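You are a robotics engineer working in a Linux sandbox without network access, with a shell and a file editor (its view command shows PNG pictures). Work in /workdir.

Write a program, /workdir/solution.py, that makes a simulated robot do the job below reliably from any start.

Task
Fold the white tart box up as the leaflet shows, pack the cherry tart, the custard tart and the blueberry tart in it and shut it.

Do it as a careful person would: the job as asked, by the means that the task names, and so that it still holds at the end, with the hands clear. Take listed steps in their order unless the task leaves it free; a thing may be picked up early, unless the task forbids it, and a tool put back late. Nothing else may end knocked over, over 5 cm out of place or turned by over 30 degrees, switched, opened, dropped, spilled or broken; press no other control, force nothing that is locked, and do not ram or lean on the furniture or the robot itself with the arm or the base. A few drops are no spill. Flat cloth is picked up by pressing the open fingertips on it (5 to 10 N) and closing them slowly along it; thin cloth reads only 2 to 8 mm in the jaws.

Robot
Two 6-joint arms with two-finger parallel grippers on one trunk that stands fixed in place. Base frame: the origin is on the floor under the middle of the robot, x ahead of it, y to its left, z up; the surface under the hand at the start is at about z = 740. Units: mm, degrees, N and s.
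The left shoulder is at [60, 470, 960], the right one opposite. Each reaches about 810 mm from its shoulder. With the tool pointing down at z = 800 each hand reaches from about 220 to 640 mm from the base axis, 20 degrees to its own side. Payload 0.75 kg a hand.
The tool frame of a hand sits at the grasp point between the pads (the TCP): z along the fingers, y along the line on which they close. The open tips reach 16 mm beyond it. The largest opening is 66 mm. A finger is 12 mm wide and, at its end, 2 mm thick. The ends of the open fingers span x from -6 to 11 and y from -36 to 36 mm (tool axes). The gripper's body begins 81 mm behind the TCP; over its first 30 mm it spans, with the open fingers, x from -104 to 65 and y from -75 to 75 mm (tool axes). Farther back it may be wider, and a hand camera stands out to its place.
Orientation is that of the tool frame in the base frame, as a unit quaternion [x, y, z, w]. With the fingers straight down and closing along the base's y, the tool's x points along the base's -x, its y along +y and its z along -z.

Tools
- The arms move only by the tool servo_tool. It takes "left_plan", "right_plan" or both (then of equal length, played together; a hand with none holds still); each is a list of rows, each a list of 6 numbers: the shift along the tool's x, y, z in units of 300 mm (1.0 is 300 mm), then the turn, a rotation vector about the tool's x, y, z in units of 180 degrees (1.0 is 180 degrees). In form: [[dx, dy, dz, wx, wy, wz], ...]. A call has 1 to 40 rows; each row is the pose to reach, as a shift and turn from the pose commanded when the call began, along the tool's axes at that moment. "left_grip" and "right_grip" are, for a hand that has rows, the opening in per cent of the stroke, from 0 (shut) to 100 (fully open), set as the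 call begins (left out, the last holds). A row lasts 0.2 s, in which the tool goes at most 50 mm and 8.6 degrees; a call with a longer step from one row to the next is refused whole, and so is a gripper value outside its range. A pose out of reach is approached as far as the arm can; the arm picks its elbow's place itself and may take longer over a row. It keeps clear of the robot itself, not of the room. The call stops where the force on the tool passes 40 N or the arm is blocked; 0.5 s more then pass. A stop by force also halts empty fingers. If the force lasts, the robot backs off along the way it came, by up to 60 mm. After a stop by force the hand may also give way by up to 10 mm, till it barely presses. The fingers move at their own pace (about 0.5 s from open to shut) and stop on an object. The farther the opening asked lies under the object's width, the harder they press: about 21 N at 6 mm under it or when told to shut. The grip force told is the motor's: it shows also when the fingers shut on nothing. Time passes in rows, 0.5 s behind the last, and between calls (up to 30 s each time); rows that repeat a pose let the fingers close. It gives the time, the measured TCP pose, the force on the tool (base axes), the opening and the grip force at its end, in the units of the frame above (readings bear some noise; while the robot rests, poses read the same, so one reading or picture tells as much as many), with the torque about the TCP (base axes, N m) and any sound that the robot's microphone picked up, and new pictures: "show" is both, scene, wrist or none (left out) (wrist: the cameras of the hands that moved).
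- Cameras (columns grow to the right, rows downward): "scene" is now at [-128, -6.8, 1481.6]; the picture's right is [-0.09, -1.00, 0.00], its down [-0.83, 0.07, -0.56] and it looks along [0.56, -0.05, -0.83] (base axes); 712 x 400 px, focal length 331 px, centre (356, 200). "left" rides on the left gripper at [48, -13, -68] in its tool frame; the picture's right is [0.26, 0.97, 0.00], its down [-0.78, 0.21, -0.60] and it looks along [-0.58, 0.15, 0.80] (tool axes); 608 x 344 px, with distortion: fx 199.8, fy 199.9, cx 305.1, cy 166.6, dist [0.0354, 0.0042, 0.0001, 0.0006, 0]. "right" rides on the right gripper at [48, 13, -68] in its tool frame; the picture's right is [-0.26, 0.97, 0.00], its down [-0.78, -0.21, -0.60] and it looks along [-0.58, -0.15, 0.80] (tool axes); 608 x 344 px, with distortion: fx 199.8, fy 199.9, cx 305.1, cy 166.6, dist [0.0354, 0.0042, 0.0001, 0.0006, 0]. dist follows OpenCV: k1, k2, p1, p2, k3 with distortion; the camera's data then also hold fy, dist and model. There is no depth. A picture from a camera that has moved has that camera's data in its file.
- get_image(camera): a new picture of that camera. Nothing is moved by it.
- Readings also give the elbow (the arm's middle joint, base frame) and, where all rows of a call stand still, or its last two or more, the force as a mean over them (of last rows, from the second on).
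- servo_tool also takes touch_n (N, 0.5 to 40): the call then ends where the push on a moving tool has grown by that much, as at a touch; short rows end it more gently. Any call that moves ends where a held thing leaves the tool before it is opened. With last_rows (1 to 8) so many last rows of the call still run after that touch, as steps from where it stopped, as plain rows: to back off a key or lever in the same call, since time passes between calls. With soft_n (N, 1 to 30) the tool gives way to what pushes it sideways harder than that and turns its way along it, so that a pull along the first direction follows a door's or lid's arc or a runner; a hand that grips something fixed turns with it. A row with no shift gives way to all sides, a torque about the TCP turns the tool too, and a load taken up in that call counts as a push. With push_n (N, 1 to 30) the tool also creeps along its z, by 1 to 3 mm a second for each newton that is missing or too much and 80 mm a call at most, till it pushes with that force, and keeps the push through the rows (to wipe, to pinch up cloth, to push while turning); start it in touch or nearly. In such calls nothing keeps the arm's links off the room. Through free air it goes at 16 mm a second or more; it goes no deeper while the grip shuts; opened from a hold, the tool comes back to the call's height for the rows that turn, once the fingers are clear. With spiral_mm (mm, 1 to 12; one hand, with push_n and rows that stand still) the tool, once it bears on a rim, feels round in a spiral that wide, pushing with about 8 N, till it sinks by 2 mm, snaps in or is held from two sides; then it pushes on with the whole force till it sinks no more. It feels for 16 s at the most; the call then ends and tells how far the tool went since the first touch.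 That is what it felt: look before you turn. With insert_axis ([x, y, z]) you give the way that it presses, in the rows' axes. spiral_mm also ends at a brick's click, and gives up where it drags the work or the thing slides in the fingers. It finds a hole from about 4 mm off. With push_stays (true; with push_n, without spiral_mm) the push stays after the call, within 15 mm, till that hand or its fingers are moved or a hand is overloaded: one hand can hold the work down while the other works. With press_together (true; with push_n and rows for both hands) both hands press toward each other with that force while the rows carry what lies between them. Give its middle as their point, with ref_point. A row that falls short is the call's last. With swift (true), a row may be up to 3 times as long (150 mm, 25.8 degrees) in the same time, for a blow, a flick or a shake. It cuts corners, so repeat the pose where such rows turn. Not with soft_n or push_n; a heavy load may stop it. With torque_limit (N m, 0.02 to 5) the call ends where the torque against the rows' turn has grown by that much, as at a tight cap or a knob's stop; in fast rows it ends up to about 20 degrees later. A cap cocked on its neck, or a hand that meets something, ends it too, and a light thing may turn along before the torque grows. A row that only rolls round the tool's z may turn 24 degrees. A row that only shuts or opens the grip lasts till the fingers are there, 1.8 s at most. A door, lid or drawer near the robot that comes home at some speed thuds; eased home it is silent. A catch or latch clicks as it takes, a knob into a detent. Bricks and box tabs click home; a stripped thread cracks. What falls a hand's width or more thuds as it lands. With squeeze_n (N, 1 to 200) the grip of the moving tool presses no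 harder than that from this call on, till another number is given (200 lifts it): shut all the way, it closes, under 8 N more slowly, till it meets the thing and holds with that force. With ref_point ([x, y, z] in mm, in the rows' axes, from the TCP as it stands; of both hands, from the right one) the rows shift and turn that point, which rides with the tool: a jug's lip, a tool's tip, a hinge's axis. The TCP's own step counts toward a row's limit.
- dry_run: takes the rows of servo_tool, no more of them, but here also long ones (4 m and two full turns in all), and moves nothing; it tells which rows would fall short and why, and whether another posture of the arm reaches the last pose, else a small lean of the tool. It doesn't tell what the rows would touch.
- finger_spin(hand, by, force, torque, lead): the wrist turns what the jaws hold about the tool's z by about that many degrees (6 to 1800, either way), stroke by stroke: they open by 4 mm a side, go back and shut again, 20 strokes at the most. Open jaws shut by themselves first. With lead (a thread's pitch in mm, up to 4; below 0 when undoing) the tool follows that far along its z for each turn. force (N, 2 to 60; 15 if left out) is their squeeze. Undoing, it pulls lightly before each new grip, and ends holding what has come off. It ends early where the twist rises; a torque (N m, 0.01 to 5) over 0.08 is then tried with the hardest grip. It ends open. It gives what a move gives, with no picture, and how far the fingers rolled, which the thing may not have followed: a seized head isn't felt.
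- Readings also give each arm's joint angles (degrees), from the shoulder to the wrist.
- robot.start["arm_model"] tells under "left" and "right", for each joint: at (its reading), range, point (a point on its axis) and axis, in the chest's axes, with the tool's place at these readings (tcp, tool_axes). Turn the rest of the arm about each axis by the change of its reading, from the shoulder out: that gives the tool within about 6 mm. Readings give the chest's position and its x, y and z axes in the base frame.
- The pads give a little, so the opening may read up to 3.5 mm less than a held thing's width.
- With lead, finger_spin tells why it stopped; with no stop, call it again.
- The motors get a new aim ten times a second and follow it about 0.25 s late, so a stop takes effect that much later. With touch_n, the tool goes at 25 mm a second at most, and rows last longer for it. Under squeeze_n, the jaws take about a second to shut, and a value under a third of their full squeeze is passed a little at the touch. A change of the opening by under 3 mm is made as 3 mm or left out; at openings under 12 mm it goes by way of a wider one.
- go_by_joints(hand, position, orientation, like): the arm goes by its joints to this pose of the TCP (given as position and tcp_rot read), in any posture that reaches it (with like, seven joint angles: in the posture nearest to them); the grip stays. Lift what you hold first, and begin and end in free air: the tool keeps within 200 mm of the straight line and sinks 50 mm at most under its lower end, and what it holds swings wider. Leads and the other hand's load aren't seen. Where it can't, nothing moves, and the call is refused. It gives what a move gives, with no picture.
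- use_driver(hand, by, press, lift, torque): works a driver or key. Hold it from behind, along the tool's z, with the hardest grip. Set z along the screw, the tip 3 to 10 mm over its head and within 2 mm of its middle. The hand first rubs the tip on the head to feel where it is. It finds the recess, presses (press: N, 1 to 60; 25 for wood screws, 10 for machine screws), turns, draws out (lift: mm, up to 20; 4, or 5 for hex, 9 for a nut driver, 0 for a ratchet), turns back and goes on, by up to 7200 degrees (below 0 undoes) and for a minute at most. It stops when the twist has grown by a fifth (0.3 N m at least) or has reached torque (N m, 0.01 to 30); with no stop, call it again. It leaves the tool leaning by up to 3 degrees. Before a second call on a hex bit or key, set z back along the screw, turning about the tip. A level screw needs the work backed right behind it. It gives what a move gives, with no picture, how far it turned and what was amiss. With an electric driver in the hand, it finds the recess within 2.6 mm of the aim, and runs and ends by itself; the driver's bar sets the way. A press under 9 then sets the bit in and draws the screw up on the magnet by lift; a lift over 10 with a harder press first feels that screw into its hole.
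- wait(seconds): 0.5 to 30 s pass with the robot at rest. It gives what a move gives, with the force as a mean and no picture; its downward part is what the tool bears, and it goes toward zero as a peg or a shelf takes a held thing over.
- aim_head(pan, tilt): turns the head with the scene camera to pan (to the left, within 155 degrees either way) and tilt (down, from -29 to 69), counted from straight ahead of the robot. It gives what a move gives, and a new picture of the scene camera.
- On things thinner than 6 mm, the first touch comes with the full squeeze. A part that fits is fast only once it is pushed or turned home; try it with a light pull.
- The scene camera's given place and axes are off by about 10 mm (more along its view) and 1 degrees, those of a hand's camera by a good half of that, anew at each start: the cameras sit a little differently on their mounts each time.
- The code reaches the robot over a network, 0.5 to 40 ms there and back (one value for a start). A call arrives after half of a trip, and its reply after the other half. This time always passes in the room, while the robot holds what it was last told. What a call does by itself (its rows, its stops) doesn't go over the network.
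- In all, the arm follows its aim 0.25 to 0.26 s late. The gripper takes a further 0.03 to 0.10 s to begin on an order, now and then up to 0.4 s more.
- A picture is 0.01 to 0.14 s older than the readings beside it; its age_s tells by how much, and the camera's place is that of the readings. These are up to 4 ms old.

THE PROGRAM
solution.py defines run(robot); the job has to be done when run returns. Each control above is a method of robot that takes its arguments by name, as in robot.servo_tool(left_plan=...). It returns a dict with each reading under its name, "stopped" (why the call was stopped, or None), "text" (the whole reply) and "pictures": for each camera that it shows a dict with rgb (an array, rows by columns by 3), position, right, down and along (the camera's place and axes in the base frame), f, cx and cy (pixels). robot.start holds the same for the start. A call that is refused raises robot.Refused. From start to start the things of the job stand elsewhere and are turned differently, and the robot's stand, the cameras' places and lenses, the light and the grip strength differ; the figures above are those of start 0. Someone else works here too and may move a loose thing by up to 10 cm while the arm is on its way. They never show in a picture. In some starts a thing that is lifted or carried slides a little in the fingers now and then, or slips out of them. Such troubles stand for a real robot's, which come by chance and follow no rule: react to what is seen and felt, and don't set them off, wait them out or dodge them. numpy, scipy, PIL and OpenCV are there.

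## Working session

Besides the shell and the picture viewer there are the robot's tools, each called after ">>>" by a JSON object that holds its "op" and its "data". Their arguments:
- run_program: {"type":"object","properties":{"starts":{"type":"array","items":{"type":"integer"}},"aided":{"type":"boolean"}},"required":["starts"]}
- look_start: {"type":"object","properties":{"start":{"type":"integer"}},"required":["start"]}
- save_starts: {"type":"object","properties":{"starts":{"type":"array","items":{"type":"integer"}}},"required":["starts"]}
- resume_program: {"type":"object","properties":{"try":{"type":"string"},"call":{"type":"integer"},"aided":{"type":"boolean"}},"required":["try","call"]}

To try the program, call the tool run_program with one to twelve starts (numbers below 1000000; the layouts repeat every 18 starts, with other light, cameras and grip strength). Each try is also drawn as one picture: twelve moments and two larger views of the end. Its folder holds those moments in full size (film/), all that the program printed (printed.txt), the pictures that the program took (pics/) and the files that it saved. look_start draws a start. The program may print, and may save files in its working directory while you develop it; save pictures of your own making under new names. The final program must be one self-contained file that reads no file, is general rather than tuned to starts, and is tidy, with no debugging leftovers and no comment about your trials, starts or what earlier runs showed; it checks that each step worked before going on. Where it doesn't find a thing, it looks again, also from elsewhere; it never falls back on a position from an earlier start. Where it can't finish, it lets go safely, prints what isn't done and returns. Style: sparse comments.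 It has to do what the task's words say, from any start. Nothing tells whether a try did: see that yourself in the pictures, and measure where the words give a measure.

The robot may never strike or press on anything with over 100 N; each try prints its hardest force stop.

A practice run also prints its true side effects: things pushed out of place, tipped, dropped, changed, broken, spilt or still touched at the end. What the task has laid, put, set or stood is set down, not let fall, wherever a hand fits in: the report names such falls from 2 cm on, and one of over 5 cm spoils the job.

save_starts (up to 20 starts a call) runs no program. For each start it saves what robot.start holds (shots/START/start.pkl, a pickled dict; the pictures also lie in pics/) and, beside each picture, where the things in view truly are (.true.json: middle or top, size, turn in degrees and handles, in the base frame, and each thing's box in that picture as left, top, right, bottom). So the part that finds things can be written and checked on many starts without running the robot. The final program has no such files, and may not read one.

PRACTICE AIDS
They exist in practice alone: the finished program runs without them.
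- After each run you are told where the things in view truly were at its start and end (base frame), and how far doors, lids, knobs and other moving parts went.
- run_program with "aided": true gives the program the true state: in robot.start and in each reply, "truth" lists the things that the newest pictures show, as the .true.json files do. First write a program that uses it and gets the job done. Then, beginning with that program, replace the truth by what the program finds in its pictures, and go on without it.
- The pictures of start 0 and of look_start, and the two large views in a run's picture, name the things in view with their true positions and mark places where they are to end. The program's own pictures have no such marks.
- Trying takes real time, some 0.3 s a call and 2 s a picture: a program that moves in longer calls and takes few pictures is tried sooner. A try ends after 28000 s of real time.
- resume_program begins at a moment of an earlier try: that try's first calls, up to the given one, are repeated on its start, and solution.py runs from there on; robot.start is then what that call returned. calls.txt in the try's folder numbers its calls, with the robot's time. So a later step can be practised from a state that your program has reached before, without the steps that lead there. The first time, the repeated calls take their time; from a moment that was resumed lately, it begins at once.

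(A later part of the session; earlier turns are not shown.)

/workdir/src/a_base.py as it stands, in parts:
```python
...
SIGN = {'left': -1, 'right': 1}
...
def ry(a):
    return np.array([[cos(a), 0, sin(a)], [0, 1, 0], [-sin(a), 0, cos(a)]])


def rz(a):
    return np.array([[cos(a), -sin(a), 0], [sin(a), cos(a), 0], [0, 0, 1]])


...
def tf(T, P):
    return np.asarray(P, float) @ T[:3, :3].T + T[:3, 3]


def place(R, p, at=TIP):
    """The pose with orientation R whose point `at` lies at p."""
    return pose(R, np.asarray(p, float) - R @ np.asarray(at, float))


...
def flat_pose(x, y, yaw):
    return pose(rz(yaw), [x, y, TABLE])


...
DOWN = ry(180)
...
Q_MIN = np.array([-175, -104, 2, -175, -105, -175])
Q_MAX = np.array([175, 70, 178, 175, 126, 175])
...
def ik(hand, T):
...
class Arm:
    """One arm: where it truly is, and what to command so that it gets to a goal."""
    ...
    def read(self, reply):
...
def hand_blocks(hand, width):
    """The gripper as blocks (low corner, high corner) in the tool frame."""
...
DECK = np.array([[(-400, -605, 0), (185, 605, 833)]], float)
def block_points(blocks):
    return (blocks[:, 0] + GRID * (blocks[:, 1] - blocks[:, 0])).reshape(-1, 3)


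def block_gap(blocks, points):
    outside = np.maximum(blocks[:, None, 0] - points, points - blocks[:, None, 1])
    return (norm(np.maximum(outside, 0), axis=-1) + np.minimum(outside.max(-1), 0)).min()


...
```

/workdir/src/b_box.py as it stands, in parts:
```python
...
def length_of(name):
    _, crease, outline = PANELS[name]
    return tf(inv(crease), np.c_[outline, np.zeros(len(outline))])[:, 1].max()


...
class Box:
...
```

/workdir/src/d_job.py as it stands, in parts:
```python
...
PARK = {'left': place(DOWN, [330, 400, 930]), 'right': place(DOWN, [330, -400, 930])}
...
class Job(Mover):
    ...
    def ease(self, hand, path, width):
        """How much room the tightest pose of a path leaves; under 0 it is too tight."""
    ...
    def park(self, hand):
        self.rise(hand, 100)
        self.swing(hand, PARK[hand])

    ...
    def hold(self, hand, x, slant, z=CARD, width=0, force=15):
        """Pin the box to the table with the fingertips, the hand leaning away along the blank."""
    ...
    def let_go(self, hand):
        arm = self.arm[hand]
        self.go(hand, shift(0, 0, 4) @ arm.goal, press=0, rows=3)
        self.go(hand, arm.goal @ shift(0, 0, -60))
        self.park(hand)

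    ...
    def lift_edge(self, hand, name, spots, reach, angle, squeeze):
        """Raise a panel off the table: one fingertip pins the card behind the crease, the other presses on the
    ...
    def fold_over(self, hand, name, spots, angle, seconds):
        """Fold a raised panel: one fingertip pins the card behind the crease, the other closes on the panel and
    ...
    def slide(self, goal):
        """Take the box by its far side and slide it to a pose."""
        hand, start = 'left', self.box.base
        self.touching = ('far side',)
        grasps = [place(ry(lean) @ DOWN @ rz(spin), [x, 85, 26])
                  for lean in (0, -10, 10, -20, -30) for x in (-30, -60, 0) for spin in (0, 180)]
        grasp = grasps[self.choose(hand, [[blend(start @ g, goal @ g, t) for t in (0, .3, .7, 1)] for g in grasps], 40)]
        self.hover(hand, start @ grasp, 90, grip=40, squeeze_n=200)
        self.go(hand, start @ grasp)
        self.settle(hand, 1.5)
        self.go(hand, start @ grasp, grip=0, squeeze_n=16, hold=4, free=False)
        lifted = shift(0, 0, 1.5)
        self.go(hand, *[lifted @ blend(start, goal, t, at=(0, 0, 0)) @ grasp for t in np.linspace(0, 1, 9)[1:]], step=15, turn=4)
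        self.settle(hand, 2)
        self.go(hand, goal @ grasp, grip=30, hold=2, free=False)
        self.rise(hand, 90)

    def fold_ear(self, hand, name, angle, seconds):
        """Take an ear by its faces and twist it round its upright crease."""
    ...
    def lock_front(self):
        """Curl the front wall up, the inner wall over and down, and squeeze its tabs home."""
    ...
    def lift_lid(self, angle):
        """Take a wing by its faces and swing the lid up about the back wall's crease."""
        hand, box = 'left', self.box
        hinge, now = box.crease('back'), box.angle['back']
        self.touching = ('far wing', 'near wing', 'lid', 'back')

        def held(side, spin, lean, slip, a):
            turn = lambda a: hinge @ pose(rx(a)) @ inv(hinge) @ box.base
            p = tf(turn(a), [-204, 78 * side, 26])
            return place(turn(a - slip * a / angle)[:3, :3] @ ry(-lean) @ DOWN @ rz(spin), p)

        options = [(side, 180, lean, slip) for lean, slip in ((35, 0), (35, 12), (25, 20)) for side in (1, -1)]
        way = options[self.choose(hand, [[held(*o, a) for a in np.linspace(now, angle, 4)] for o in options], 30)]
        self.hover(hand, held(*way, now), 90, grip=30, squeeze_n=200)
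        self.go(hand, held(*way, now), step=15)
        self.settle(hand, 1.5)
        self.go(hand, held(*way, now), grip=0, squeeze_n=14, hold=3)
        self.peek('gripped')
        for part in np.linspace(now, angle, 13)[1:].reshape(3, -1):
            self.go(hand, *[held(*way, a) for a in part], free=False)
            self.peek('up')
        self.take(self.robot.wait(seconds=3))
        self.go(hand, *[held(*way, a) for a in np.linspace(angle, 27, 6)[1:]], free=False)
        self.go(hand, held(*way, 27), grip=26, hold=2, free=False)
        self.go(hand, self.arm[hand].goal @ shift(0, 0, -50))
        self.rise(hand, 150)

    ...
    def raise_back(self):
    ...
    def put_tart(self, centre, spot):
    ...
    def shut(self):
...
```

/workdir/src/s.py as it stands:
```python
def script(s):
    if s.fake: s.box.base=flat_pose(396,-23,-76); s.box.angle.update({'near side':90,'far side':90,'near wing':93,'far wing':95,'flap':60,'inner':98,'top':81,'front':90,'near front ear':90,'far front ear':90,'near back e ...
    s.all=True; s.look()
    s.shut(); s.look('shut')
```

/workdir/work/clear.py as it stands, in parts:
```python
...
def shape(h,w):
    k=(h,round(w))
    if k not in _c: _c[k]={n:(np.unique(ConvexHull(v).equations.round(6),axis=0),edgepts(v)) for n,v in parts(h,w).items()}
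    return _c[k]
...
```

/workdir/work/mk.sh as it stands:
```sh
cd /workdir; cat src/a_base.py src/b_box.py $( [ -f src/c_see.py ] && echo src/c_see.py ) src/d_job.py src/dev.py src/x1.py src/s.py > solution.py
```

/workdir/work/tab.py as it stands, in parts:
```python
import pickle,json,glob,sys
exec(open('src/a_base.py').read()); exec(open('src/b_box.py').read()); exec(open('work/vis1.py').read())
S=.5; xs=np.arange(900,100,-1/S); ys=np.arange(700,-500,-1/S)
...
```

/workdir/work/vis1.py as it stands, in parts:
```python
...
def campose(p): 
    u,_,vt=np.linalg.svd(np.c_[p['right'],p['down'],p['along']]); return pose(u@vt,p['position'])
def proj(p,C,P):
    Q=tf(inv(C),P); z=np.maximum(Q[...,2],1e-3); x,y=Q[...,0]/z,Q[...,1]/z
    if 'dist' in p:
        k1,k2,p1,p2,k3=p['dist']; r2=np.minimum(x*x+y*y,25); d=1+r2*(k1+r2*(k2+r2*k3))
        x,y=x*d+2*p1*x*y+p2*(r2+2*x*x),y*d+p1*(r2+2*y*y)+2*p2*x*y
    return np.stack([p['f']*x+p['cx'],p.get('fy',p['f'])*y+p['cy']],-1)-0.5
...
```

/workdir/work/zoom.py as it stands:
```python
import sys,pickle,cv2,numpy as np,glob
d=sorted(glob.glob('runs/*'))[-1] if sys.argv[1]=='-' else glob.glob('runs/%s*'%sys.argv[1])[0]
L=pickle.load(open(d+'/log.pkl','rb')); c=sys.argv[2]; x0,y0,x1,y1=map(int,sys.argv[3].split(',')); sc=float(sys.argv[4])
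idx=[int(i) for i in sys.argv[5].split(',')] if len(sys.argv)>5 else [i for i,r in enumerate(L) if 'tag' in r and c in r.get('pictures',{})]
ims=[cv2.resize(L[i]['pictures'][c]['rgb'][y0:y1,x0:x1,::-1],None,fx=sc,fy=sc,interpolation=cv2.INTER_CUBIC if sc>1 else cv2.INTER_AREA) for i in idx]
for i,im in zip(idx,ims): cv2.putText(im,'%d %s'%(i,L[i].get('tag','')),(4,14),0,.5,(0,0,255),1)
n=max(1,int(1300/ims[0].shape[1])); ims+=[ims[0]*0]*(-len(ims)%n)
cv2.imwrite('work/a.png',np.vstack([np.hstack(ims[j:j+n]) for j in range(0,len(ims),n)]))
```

View /workdir/work/b.png

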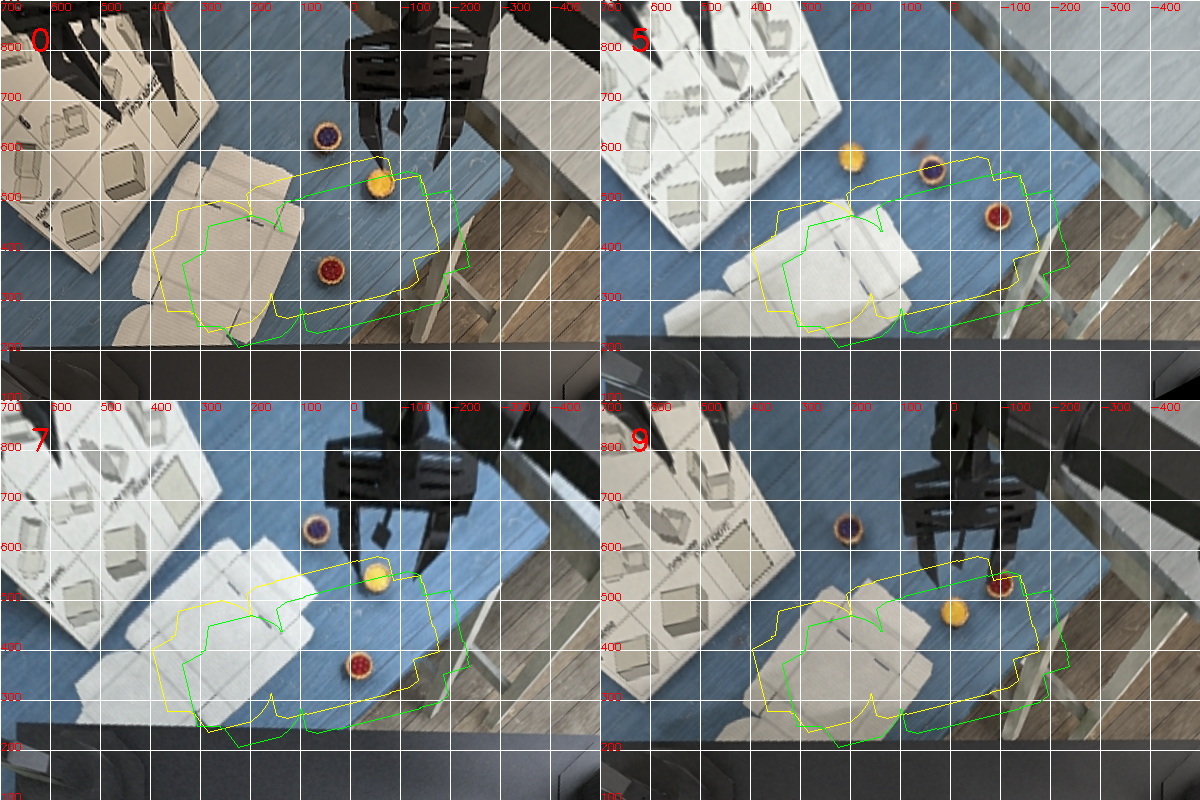

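View /workdir/work/a.png

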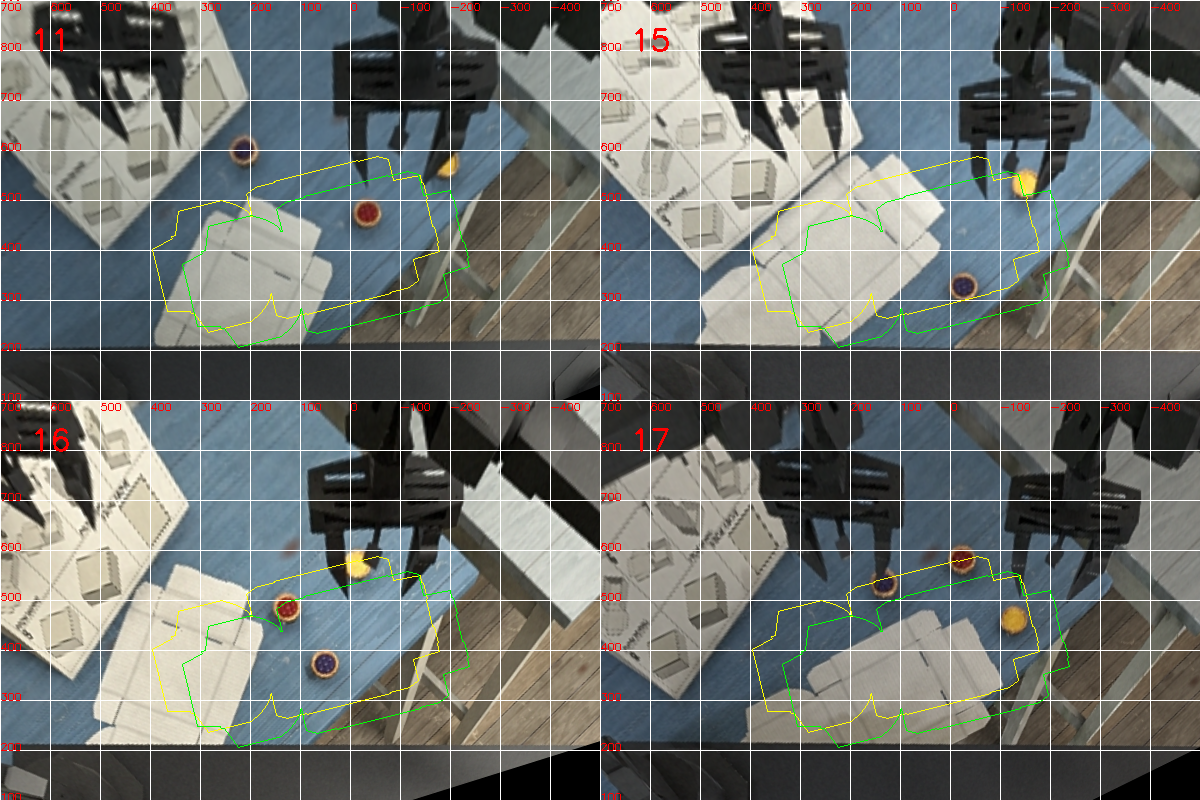

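```bash
cd /workdir; cat > work/feas.py <<'E'
import sys,pickle,itertools,types
exec(open('src/a_base.py').read()); exec(open('src/b_box.py').read()); exec(open('src/d_job.py').read())
class Q(Job):
    def __init__(s,B):
        s.arm={h:Arm(h) for h in SIGN}; s.box=Box(B); s.touching=(); s.worst=99; s.robot=types.SimpleNamespace(wait=lambda **k:None)
        for h,a in s.arm.items(): a.goal=PARK[h]; a.width=66; a.grip_force=0; a.q=ik(h,a.goal)
    def take(s,r): pass
    def look(s,*a,**k): s.box.angle.update(k)
    def peek(s,*a): pass
    def trace(s,*a): pass
    def settle(s,*a): pass
    def insist(s,*a,**k): pass
    def swing(s,h,T,**k): s.go(h,T,**k)
    def choose(s,h,ch,w):
        r=[]
        for p in ch:
            r.append(s.ease(h,p,w))
            if r[-1]>=0: break
        return int(np.argmax(r))
    def go(s,h,*path,grip=None,**k):
        a=s.arm[h]
        if grip is not None: a.width=grip
        for T in (path[0],path[len(path)//2],path[-1]):
            q=ik(h,T)
            if q is None: s.worst=-99; raise Failed
            m=min((q-Q_MIN).min(),(Q_MAX-q).min(),q[4]-8)
            s.worst=min(s.worst,m,(block_gap(DECK,tf(T,block_points(hand_blocks(h,a.width))))+0)/3)
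        a.goal=T; a.q=q
up={'near side':88,'far side':88}; wing={'near wing':92,'far wing':92,'flap':72}; fr={'near front ear':87,'far front ear':87}
lock={'front':90,'top':81,'inner':98}; be={'near back ear':87,'far back ear':87}
def cr(h,n,sp,ang):
    def f(s):
        s.lift_edge(h,n,sp,length_of(n),53,11); s.box.angle[n]=30; s.fold_over(h,n,sp,ang,0)
    return f
def ear(h,e): return lambda s:[s.fold_ear(h,n+' '+e+' ear',150,0) for n in ('far','near')]
J={'far':({},cr('left','far side',(-65,-45),154)),'near':({'far side':88},cr('left','near side',(65,45,25,0,-25,-50),154)),
 'fw':(up,cr('left','far wing',(0,30),154)),'nw':(up,cr('left','near wing',(-30,0),154)),'flap':({**up,**wing,'flap':0},cr('left','flap',(0,30,-30),135)),
 'inR':(up,lambda s:s.lift_edge('right','top',(0,),57.7,40,11)),'inL':(up,lambda s:s.lift_edge('left','top',(0,),57.7,40,11)),
 'holdL':({**up,**wing},lambda s:s.hold('left',-50,30)),'fear':({**up,**wing},ear('right','front')),'lock':({**up,**wing,**fr},lambda s:s.lock_front()),
 'holdR':({**up,**wing,**fr,**lock},lambda s:s.hold('right',86,30,55,50)),'bear':({**up,**wing,**fr,**lock},ear('left','back')),
 'holdR2':({**up,**wing,**fr,**lock},lambda s:s.hold('right',30,15)),'lid':({**up,**wing,**fr,**lock,**be},lambda s:(s.lift_lid(55),s.box.angle.update(back=18),s.raise_back())),
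 'tart':({**up,**wing,**fr,**lock,**be,'back':41},lambda s:[s.put_tart(np.array([520,-250.]),p) for p in ((-38,-26),(32,-26),(0,28))]),
 'shut':({**up,**wing,**fr,**lock,**be,'back':41},lambda s:s.shut())}
def ev(p):
    out={}
    for n,(ang,f) in J.items():
        s=Q(flat_pose(*p)); s.box.angle.update(ang)
        try: f(s)
        except Failed: s.worst=-99
        out[n]=s.worst
    return out
if __name__=='__main__':
    import multiprocessing as mp
    P=list(itertools.product(range(380,481,20),range(-50,176,25),range(-90,-39,10)))
    R=dict(zip(P,mp.Pool(2).map(ev,P))); pickle.dump(R,open('work/feas.pkl','wb'))
E
export OMP_NUM_THREADS=1 OPENBLAS_NUM_THREADS=1; time python3 work/feas.py; python3 - <<'E'
import pickle
R=pickle.load(open('/workdir/work/feas.pkl','rb'))
ch=lambda v:'.' if v<0 else str(min(9,int(v/1.5)))
for n in next(iter(R.values())):
    print(n,'(blocks yaw -90..-40; cols y=175..-50; digit=margin/1.5deg)')
    for x in range(480,379,-20): print('  ',x,'  '.join(''.join(ch(R[x,y,a][n]) for y in range(175,-51,-25)) for a in range(-90,-39,10)))
E
```

```text
far (blocks yaw -90..-40; cols y=175..-50; digit=margin/1.5deg)
   480 22........  53341.....  9763452...  999866543.  9999974441  999975551.
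   460 5441......  874552....  99974563..  9999974543  9999986663  999996663.
   440 86433.....  9986633...  999985564.  9999997466  9999997444  9999975541
   420 9975440...  999964440.  9999986564  9999999745  9999998555  9999996652
   400 99985541..  9999974440  9999998655  9999999966  9999999766  9999997443
   380 999985550.  9999997444  9999999854  9999999974  9999999854  9999998554
near (blocks yaw -90..-40; cols y=175..-50; digit=margin/1.5deg)
   480 4431......  645431....  87544430..  547645641.  9998656642  999997443.
   460 644420....  8755432...  876445531.  4998645641  9999875664  999999665.
   440 8755430...  99764442..  6547544530  9999864563  9999997556  9999998651
   420 88755530..  444444432.  4444444442  5555555445  7777777745  8888888543
   400 333333330.  3333432210  5555443220  5555555422  5555555553  6666666530
   380 ..........  211000....  44433310..  666664421.  7777775541  555555542.
fw (blocks yaw -90..-40; cols y=175..-50; digit=margin/1.5deg)
   480 6678764431  6568999997  5689999999  8999999999  9999999999  5555555555
   460 5657898643  4657899999  6679999999  7999999999  6666666666  6666666666
   440 5765789975  7546799999  6578999999  7888888888  6666666666  5555555555
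   420 4676679998  6865789999  5578999999  7777777777  5555555555  0000000000
   400 5565568999  6755689999  5567777777  6666666666  1111111111  ..........
   380 5467657999  5755689999  5555555555  2222222222  ..........  ..........
nw (blocks yaw -90..-40; cols y=175..-50; digit=margin/1.5deg)
   480 7765444431  9999987645  6666665476  4444344444  3333333333  0000000000
   460 9988754444  8999999865  3333333333  1111111111  ..........  ..........
   440 8999986554  4444444444  0000000000  ..........  ..........  ..........
   420 7789999764  2222222222  ..........  ..........  ..........  ..........
   400 5555555555  ..........  ..........  ..........  ..........  ..........
   380 0000000000  ..........  ..........  ..........  ..........  ..........
flap (blocks yaw -90..-40; cols y=175..-50; digit=margin/1.5deg)
   480 9999999975  9999999998  9999999999  8778889999  5555677777  ..........
   460 9999999997  9999999999  9999999999  6666678999  3333333333  ..........
   440 9999999999  9999999999  9999999999  4444444444  0000000000  ..........
   420 9999999999  9999999999  8887888999  5555566666  ..........  ..........
   400 9999999999  9999999999  7666667777  1122222222  ..........  ..........
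   380 9999999999  9999999999  8777777899  .000000000  ..........  ..........
inR (blocks yaw -90..-40; cols y=175..-50; digit=margin/1.5deg)
   480 ..05899999  ....379997  .....06499  .......899  .......257  ..........
   460 ..47999999  ...3699997  ....087599  .....09999  ......3686  ........04
   440 .279999999  ..26999997  ....498699  .....09999  .....36976  .......257
   420 0599999999  .058999998  ...4999599  ....319999  .....69869  ......2647
   400 4899999999  .489999999  ..37998599  ...0499999  ....699999  .....36576
   380 6999999999  2699999999  .169999699  ...7599999  ....999999  ....365879
inL (blocks yaw -90..-40; cols y=175..-50; digit=margin/1.5deg)
   480 ..........  ..........  ..........  ..........  ..........  ..........
   460 ..........  ..........  ..........  ..........  ..........  ..........
   440 1.........  ..........  ..........  ..........  ..........  ..........
   420 4.........  ..........  ..........  ..........  ..........  ..........
   400 41........  1.........  ..........  ..........  ..........  ..........
   380 44........  2.........  ..........  ..........  ..........  ..........
holdL (blocks yaw -90..-40; cols y=175..-50; digit=margin/1.5deg)
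   480 9999999997  9999999999  9999999999  6655566898  1101122...  ....024799
   460 9999999999  9999999999  9999999999  5544445677  10..010..0  .....13689
   440 9999999999  9999999999  9987778899  5432223465  0.......02  .....13579
   420 9999999999  9999999999  8876666789  4321112343  0......134  .....02578
   400 9999999999  9999999999  8765545567  42100.0131  0......135  .....02444
   380 9999999999  9999888899  7654333446  321....01.  1......025  ..........
fear (blocks yaw -90..-40; cols y=175..-50; digit=margin/1.5deg)
   480 ..........  ..........  ..........  ..........  ..........  ..........
   460 .........4  ..........  ..........  ..........  ..........  ..........
   440 ........37  .........4  .........2  ..........  ..........  ..........
   420 .......379  ........46  .........5  ..........  ..........  ..........
   400 ......2799  .......269  ........44  .........1  ..........  ..........
   380 .....06999  ......0599  .......278  ........35  ..........  ..........
lock (blocks yaw -90..-40; cols y=175..-50; digit=margin/1.5deg)
   480 ......1589  .......369  ........45  ..........  ..........  ..........
   460 ......4899  ......2699  ......0377  ..........  ..........  ..........
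   440 .....37999  .....15899  ......3699  ........01  ..........  ..........
   420 ....269999  ....048999  .....16999  ......1234  ..........  ..........
   400 ...0589999  ....279999  .....48999  .....14567  ..........  ..........
   380 ...2799999  ...0599999  ....379999  .....57899  .........1  ..........
holdR (blocks yaw -90..-40; cols y=175..-50; digit=margin/1.5deg)
   480 .169999999  ...4799999  .....37999  .......157  ..........  ..........
   460 .599999999  ..37999999  ....479999  ......2689  .........3  ..........
   440 4899999999  .279999999  ...3799999  .....37999  .......157  ..........
   420 7999999999  0699999999  ..37999999  ....379999  ......2689  .........4
   400 9999999999  5999999999  .269999999  ...3799999  .....26999  .......158
   380 9999999999  7999999999  .599999999  ..26999999  ....269999  ......1689
bear (blocks yaw -90..-40; cols y=175..-50; digit=margin/1.5deg)
   480 99853.....  999974....  99998751..  579999973.  9999999983  999999994.
   460 999964....  9999984...  999875662.  7999999973  9999999996  999999996.
   440 9999973...  99999985..  9986578961  9999999997  9999999998  9999999983
   420 99999973..  999999984.  9766799995  8888888888  8888888888  8888888885
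   400 999999972.  9999998774  7667777777  6666666666  5555555555  5555555555
   380 9999999960  8888887567  4555555555  2222222222  0000000000  2222222220
holdR2 (blocks yaw -90..-40; cols y=175..-50; digit=margin/1.5deg)
   480 ......3799  ......0479  .......158  ........15  .........1  ..........
   460 .....26999  ......4799  ......0489  .......158  ........15  .........1
   440 ....158999  .....37999  ......4799  ......0589  .......158  ........15
   420 ....489999  ....169999  .....37999  ......4799  ......0489  .......058
   400 ...2699999  ....489999  ....169999  .....37999  ......4799  .......479
   380 ...5899999  ...2799999  ....489999  ....159999  .....26999  ......3799
lid (blocks yaw -90..-40; cols y=175..-50; digit=margin/1.5deg)
   480 9998999999  9999999999  9999995435  5555555555  ..........  ..........
   460 9999999999  9999994999  9999999527  1111111111  ..........  ..........
   440 9999999999  9999999987  9999999999  ..........  ..........  ..........
   420 9999999999  9999999976  6666666666  ..........  ..........  ..........
   400 9999999899  9999999989  2222222222  ..........  ..........  ..........
   380 9999999979  9999999997  ..........  ..........  ..........  ..........
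tart (blocks yaw -90..-40; cols y=175..-50; digit=margin/1.5deg)
   480 .......244  ........23  .........2  ..........  ..........  ..........
   460 ......1345  .......224  ........24  .........1  ..........  ..........
   440 .....04453  ......1223  .......132  ........14  .........2  .........1
   420 .....33436  .....04556  ......1256  .......125  ........15  .........5
   400 ....246659  .....33359  ......4348  ......0338  .......037  ........37
   380 ....444379  ....223389  .....34279  ......3569  .......369  .......169
shut (blocks yaw -90..-40; cols y=175..-50; digit=margin/1.5deg)
   480 ....599876  .....48999  .......787  ........10  ..........  ..........
   460 ...3899987  ....489999  ......7766  .......10.  ..........  ..........
   440 ...7999999  ....799999  .....77655  ......10..  ..........  ..........
   420 ..59999999  ...6999999  ....676544  ..........  ..........  ..........
   400 ..89999999  ..49999999  ...5765433  ..........  ..........  ..........
   380 .699999999  ..79999988  ...4444322  ..........  ..........  ..........
real	2m46.302s
user	5m28.260s
sys	0m0.091s
```

```bash
cd /workdir; python3 - <<'E'
import cv2,numpy as np,pickle
ims=[]
for k,c in ((0,'left'),(0,'right'),(3,'left'),(6,'left'),(9,'right'),(10,'left'),(11,'left'),(12,'left'),(14,'right'),(16,'left')):
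    im=cv2.imread(f'shots/{k}/pics/000_{c}.png'); cv2.putText(im,f'{k} {c}',(5,20),0,.6,(0,0,255),2); ims.append(im)
cv2.imwrite('work/a.png',np.vstack([np.hstack(ims[i:i+2]) for i in range(0,8,2)]))
E
```

```text
(no output)
```

View /workdir/work/a.png

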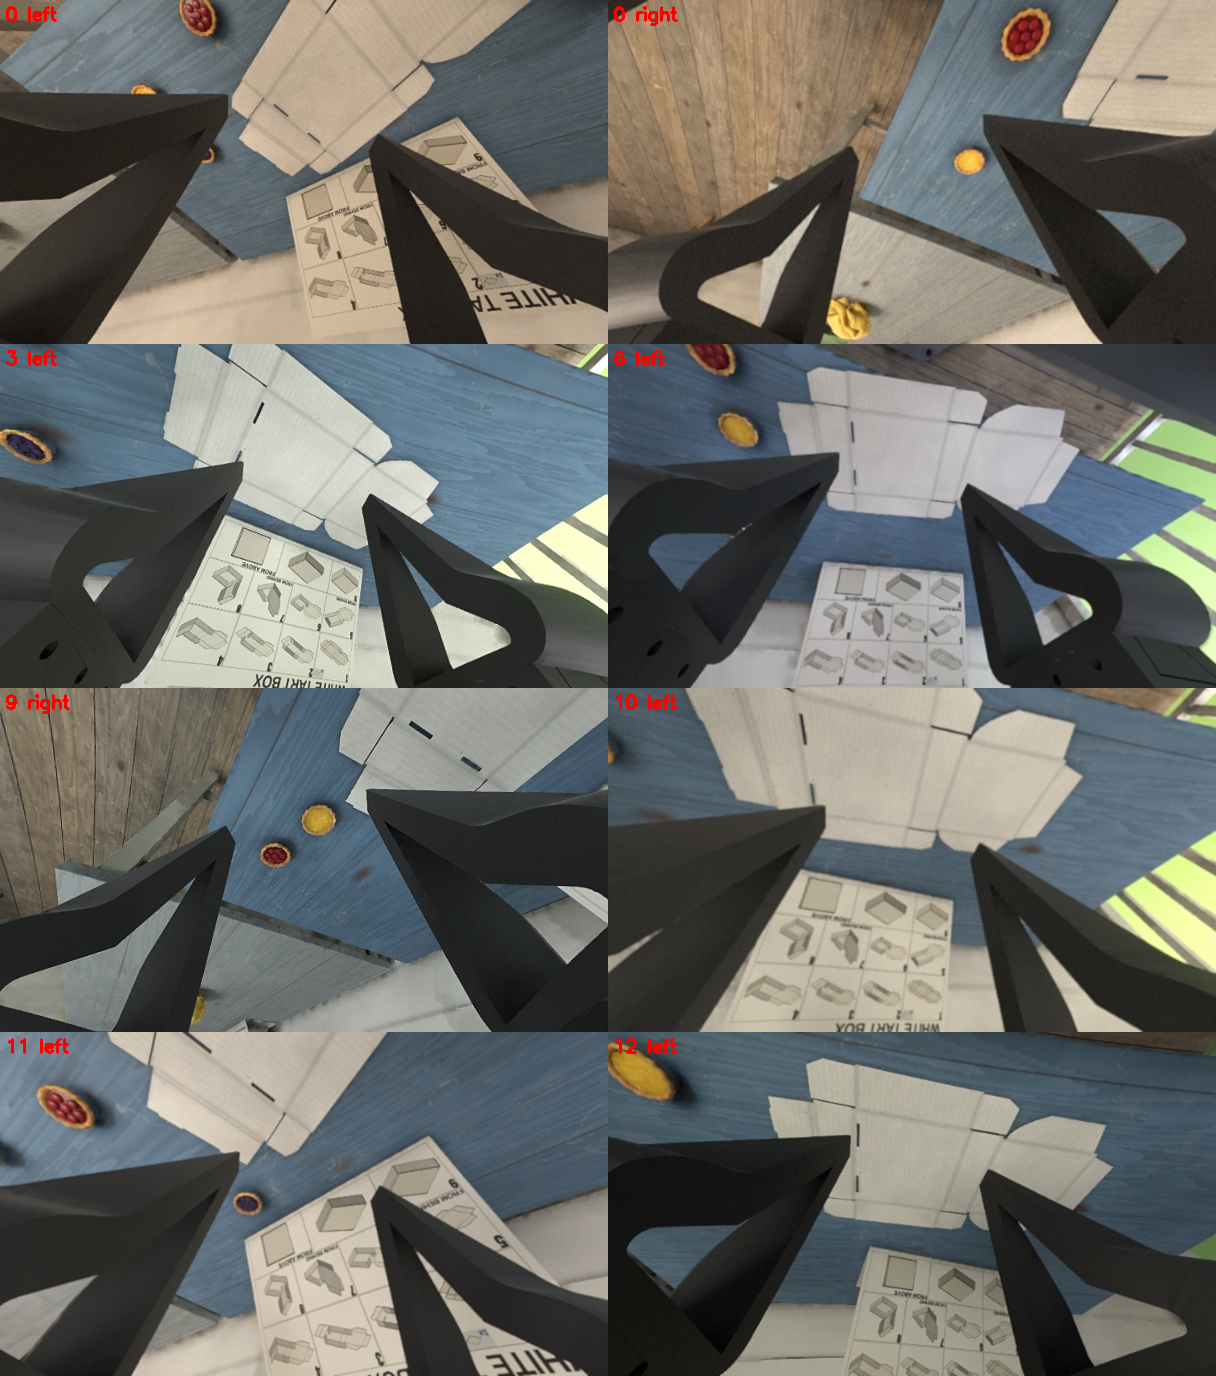

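```bash
cd /workdir; cat > work/col.py <<'E'
import pickle,json,glob,sys
exec(open('src/a_base.py').read()); exec(open('src/b_box.py').read()); exec(open('work/vis1.py').read())
np.set_printoptions(precision=2,suppress=True,linewidth=200)
for k in range(18):
    st=pickle.load(open(f'shots/{k}/start.pkl','rb'))
    T={t['name']:t for f in glob.glob(f'shots/{k}/pics/*.true.json') for t in json.load(open(f))['things']}
    row=[]
    for c in ('scene','left','right'):
        p=st['pictures'][c]; im=cv2.GaussianBlur(p['rgb'].astype(np.float32),(0,0),1); b=(im[...,2]-im[...,0])/(im.sum(2)+10); L=im.mean(2)
        u=proj(p,campose(p),np.array(T['white tart box']['centre'])+np.random.uniform(-50,50,(200,3))*[1,1,0]).astype(int)
        ok=(u[:,0]>=0)&(u[:,1]>=0)&(u[:,0]<L.shape[1])&(u[:,1]<L.shape[0]); u=u[ok]; ok=L[u[:,1],u[:,0]]>95; u=u[ok]
        card='%4.0f %5.2f'%(np.median(L[u[:,1],u[:,0]]),np.median(b[u[:,1],u[:,0]])) if len(u)>20 else '   -     -'
        m=(b>.085)&(L>45)
        fin=np.percentile(L[130:180,60:170] if c=='left' else L[130:180,440:550],[50,90]) if c!='scene' else np.percentile(L[-40:,300:400],[50,90])
        row.append('card %s tab L%s b%s dark %s'%(card,np.percentile(L[m],[5,50,95]).round().astype(int) if m.sum()>99 else 0,np.percentile(b[m],[10,50]) if m.sum()>99 else 0,fin.round().astype(int)))
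    print(k,' | '.join(row))
E
python3 work/col.py
```

```text
0 card  172 -0.06 tab L[ 71  90 120] b[0.09 0.09] dark [61 71] | card  170 -0.08 tab L0 b0 dark [31 42] | card  178 -0.07 tab L0 b0 dark [45 55]
1 card  213 -0.06 tab L[110 129 141] b[0.09 0.09] dark [69 76] | card  210 -0.03 tab L[ 88 112 141] b[0.09 0.11] dark [55 63] | card    -     - tab L[125 139 154] b[0.09 0.09] dark [47 92]
2 card  200 -0.05 tab L[ 82  96 108] b[0.09 0.12] dark [70 80] | card  181 -0.01 tab L[70 88 97] b[0.12 0.15] dark [28 41] | card    -     - tab L[ 93 113 133] b[0.09 0.1 ] dark [46 62]
3 card  201  0.03 tab L[ 78 109 126] b[0.15 0.17] dark [56 57] | card  212 -0.01 tab L[ 92 121 138] b[0.11 0.12] dark [ 54 100] | card    -     - tab L[104 129 148] b[0.12 0.13] dark [68 94]
4 card  167 -0.02 tab L[ 67  86 111] b[0.1  0.12] dark [51 54] | card  173 -0.02 tab L[ 73  91 115] b[0.1  0.12] dark [59 89] | card    -     - tab L[112 130 137] b[0.09 0.09] dark [ 77 136]
5 card  214 -0.01 tab L[102 125 153] b[0.12 0.14] dark [73 76] | card    -     - tab L[ 95 113 132] b[0.11 0.12] dark [58 86] | card    -     - tab L[ 67 149 185] b[0.1  0.12] dark [72 74]
6 card  173  0.01 tab L[ 65  83 109] b[0.12 0.14] dark [51 53] | card  184 -0.01 tab L[ 70  89 120] b[0.12 0.14] dark [36 47] | card    -     - tab L[ 85 101 115] b[0.11 0.13] dark [32 80]
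7 card  209  0.01 tab L[ 78 122 160] b[0.12 0.15] dark [70 79] | card  214  0.00 tab L[ 88 108 164] b[0.12 0.14] dark [43 47] | card  240  0.02 tab L[119 159 189] b[0.14 0.15] dark [ 74 244]
8 card  221  0.01 tab L[ 79 106 125] b[0.13 0.15] dark [70 77] | card  208 -0.04 tab L[ 83 101 117] b[0.1  0.11] dark [36 42] | card    -     - tab L[ 94 108 121] b[0.09 0.09] dark [31 35]
9 card  168 -0.03 tab L[ 80 101 120] b[0.1  0.12] dark [59 65] | card    -     - tab L[ 64  79 100] b[0.12 0.13] dark [35 40] | card  157 -0.01 tab L[ 77  96 113] b[0.12 0.13] dark [36 37]
10 card  170 -0.05 tab L[ 72  94 112] b[0.09 0.09] dark [47 49] | card  181 -0.04 tab L[ 83 108 119] b[0.09 0.09] dark [50 56] | card    -     - tab L[108 113 115] b[0.09 0.09] dark [ 82 188]
11 card  169 -0.02 tab L[ 73  91 117] b[0.11 0.13] dark [54 60] | card  183 -0.04 tab L[ 81  93 129] b[0.09 0.1 ] dark [ 49 126] | card  198 -0.04 tab L[101 118 139] b[0.09 0.1 ] dark [ 53 114]
12 card  210 -0.03 tab L[ 79  98 124] b[0.1  0.11] dark [80 96] | card  167 -0.04 tab L[65 82 97] b[0.09 0.11] dark [19 25] | card    -     - tab L[ 97 119 146] b[0.1  0.11] dark [38 49]
13 card  179 -0.02 tab L[74 89 99] b[0.11 0.13] dark [62 71] | card  162 -0.05 tab L[69 82 91] b[0.09 0.1 ] dark [34 80] | card  200 -0.05 tab L[ 88 102 114] b[0.09 0.09] dark [32 49]
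14 card  222  0.00 tab L[ 85 115 128] b[0.12 0.14] dark [63 68] | card  220 -0.02 tab L[ 95 118 128] b[0.11 0.12] dark [39 44] | card  218 -0.03 tab L[ 96 108 124] b[0.09 0.11] dark [ 54 196]
15 card  201 -0.02 tab L[ 91 112 142] b[0.1  0.12] dark [66 78] | card  165 -0.02 tab L[ 78 106 133] b[0.1  0.11] dark [40 48] | card  196 -0.01 tab L[ 95 132 152] b[0.11 0.12] dark [ 54 192]
16 card  214 -0.04 tab L[ 93 117 151] b[0.09 0.1 ] dark [69 76] | card  216 -0.02 tab L[ 95 118 163] b[0.09 0.11] dark [41 45] | card  218 -0.03 tab L[129 150 181] b[0.09 0.09] dark [38 45]
17 card  153 -0.03 tab L[ 70  87 106] b[0.1  0.12] dark [47 48] | card  177 -0.02 tab L[ 68  99 124] b[0.11 0.13] dark [52 73] | card  205 -0.00 tab L[101 121 135] b[0.11 0.13] dark [52 54]
```

```bash
cd /workdir; cat > src/s.py <<'E'
def script(s):
    B=s.box.base
    def snap(tag):
        for c in ('scene','left','right'):
            s.robot.get_image(camera=c); s.robot.log[-1]['tag']=tag
    snap('as is')
    s.let_go('right'); s.park('left'); snap('parked')
    s.swing('left',B@place(ry(-10)@DOWN@rz(0),[-200,0,130])); s.swing('right',B@place(ry(10)@DOWN@rz(180),[170,0,100])); snap('facing away')
    s.swing('left',B@place(ry(-10)@DOWN@rz(180),[-200,0,130])); s.swing('right',B@place(ry(10)@DOWN@rz(0),[170,0,100])); snap('facing')
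    s.park('right'); s.swing('left',B@place(DOWN@rz(90),[-60,80,90])); snap('over side')
E
bash work/mk.sh
```

```text
(no output)
```

>>> {"op": "resume_program", "data": {"try": "051", "call": 547, "aided": true}}

```text
refused: try: one of 046_start8, 047_start8, 048_start8, 049_start8, 050_start8, 051_start8, 052_start8, 053_start8, 054_start8, 055_start8, 056_start8, 057_start8
```

>>> {"op": "resume_program", "data": {"try": "051_start8", "call": 547, "aided": true}}

```text
start 8: the program ran to its end; ended at 836 s after 31 calls; force stops 0; side effects: none; picture: runs/058_start8/film.png
truly, at the start (base frame, mm): white tart box middle [397.0, 5.0, 741.0], turned -4.0 degrees; cherry tart middle [278.0, -252.0, 751.0], turned 103.0 degrees; white tart box inside top [397.0, 6.0, 743.0], turned -4.0 degrees; custard tart middle [487.0, -296.0, 751.0], turned 114.0 degrees; blueberry tart middle [589.0, -265.0, 751.0], turned 117.0 degrees; white tart box left side middle [286.0, 12.0, 741.0], turned to -0.0 degrees (shut 90.0, open 0.0); white tart box left back ear middle [294.0, 127.0, 741.0], turned to 0.0 degrees (shut 90.0, open 0.0); white tart box left front ear middle [279.0, -103.0, 741.0], turned to -0.0 degrees (shut 90.0, open 0.0); white tart box back wall middle [404.0, 120.0, 741.0], turned to -0.0 degrees (shut 90.0, open 0.0); white tart box inner wall middle [385.0, -170.0, 741.0], turned to -0.0 degrees (shut 90.0, open 0.0); white tart box front wall middle [389.0, -111.0, 741.0], turned to -0.0 degrees (shut 90.0, open 0.0); white tart box wall top middle [387.0, -141.0, 741.0], turned to -0.0 degrees (shut 90.0, open 0.0); white tart box left lid wing middle [312.0, 240.0, 741.0], turned to 0.0 degrees (shut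 90.0, open 0.0); white tart box right side middle [507.0, -3.0, 741.0], turned to -0.0 degrees (shut 90.0, open 0.0); white tart box lid middle [411.0, 230.0, 741.0], turned to 0.0 degrees (shut 90.0, open 0.0); white tart box right back ear middle [514.0, 112.0, 741.0], turned to 0.0 degrees (shut 90.0, open 0.0)
truly, at the end (base frame, mm): white tart box middle [394.0, -23.0, 741.0], turned 15.0 degrees; cherry tart middle [278.0, -252.0, 751.0], turned 103.0 degrees; white tart box inside top [393.0, -22.0, 743.0], turned 15.0 degrees; custard tart middle [485.0, -289.0, 751.0], turned 114.0 degrees; blueberry tart middle [589.0, -265.0, 751.0], turned 117.0 degrees; white tart box right back ear middle [424.0, 75.0, 768.0], turned to 87.1 degrees (shut 90.0, open 0.0); white tart box right side middle [475.0, -2.0, 768.0], turned to 90.5 degrees (shut 90.0, open 0.0); white tart box back wall middle [365.0, 88.0, 750.0], turned to 18.0 degrees (shut 90.0, open 0.0); white tart box left back ear middle [318.0, 48.0, 768.0], turned to 86.4 degrees (shut 90.0, open 0.0); white tart box right lid wing middle [416.0, 207.0, 803.0], turned to 90.0 degrees (shut 90.0, open 0.0); white tart box wall top middle [415.0, -106.0, 795.0], turned to 81.5 degrees (shut 90.0, open 0.0); white tart box inner wall middle [414.0, -103.0, 769.0], turned to 97.7 degrees (shut 90.0, open 0.0); white tart box front wall middle [416.0, -110.0, 768.0], turned to 89.5 degrees (shut 90.0, open 0.0); white tart box lid middle [338.0, 190.0, 782.0], turned to -1.2 degrees (shut 90.0, open 0.0); white tart box left side middle [312.0, -44.0, 768.0], turned to 89.3 degrees (shut 90.0, open 0.0); white tart box left lid wing middle [263.0, 168.0, 803.0], turned to 93.3 degrees (shut 90.0,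 open 0.0)
truly, parts that move: white tart box left side turns from 90 (shut) to 0 (open) degrees: -0 at the start, -0 to 89.3 on the way, 89.3 at the end; white tart box left back ear turns from 90 (shut) to 0 (open) degrees: 0 at the start, 0 to 86.4 on the way, 86.4 at the end; white tart box left front ear turns from 90 (shut) to 0 (open) degrees: -0 at the start, -0 to -0 on the way, -0 at the end; white tart box back wall turns from 90 (shut) to 0 (open) degrees: -0 at the start, -0 to 18 on the way, 18 at the end; white tart box inner wall turns from 90 (shut) to 0 (open) degrees: -0 at the start, -0 to 97.7 on the way, 97.7 at the end; white tart box front wall turns from 90 (shut) to 0 (open) degrees: -0 at the start, -0 to 89.5 on the way, 89.5 at the end; white tart box wall top turns from 90 (shut) to 0 (open) degrees: -0 at the start, -0 to 81.5 on the way, 81.5 at the end; white tart box left lid wing turns from 90 (shut) to 0 (open) degrees: 0 at the start, 0 to 93.3 on the way, 93.3 at the end
# 3 begin (395.0 -21.3 -75.1) fro=90 top=82 inn=98 bac=18 lid=-1 fla=59 ns=89 nw=93 nbe=86 fs=90 fw=90 fbe=87
```

```bash
cd /workdir; python3 - <<'E'
import pickle,cv2,numpy as np
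L=pickle.load(open('runs/058_start8/log.pkl','rb')); ims=[]
for i,r in enumerate(L):
    if r.get('tag') in ('as is','facing away','facing','over side'):
        for c,p in r['pictures'].items():
            if c=='scene': continue
            im=p['rgb'][:,:,::-1].copy(); cv2.putText(im,'%d %s %s'%(i,r['tag'],c),(5,20),0,.6,(0,0,255),2); ims.append(im)
cv2.imwrite('work/a.png',np.vstack([np.hstack(ims[i:i+2]) for i in range(0,len(ims),2)]))
E
python3 work/zoom.py 058 scene 130,130,430,330 2.1; cp work/a.png work/b.png;  python3 - <<'E'
import pickle,cv2,numpy as np
L=pickle.load(open('/workdir/runs/058_start8/log.pkl','rb')); ims=[]
for i,r in enumerate(L):
    if r.get('tag') in ('as is','facing away','facing','over side'):
        for c,p in r['pictures'].items():
            if c=='scene': continue
            im=p['rgb'][:,:,::-1].copy(); cv2.putText(im,'%d %s %s'%(i,r['tag'],c),(5,20),0,.6,(0,0,255),2); ims.append(im)
cv2.imwrite('/workdir/work/a.png',np.vstack([np.hstack(ims[i:i+2]) for i in range(0,len(ims),2)]))
E
```

```text
(no output)
```

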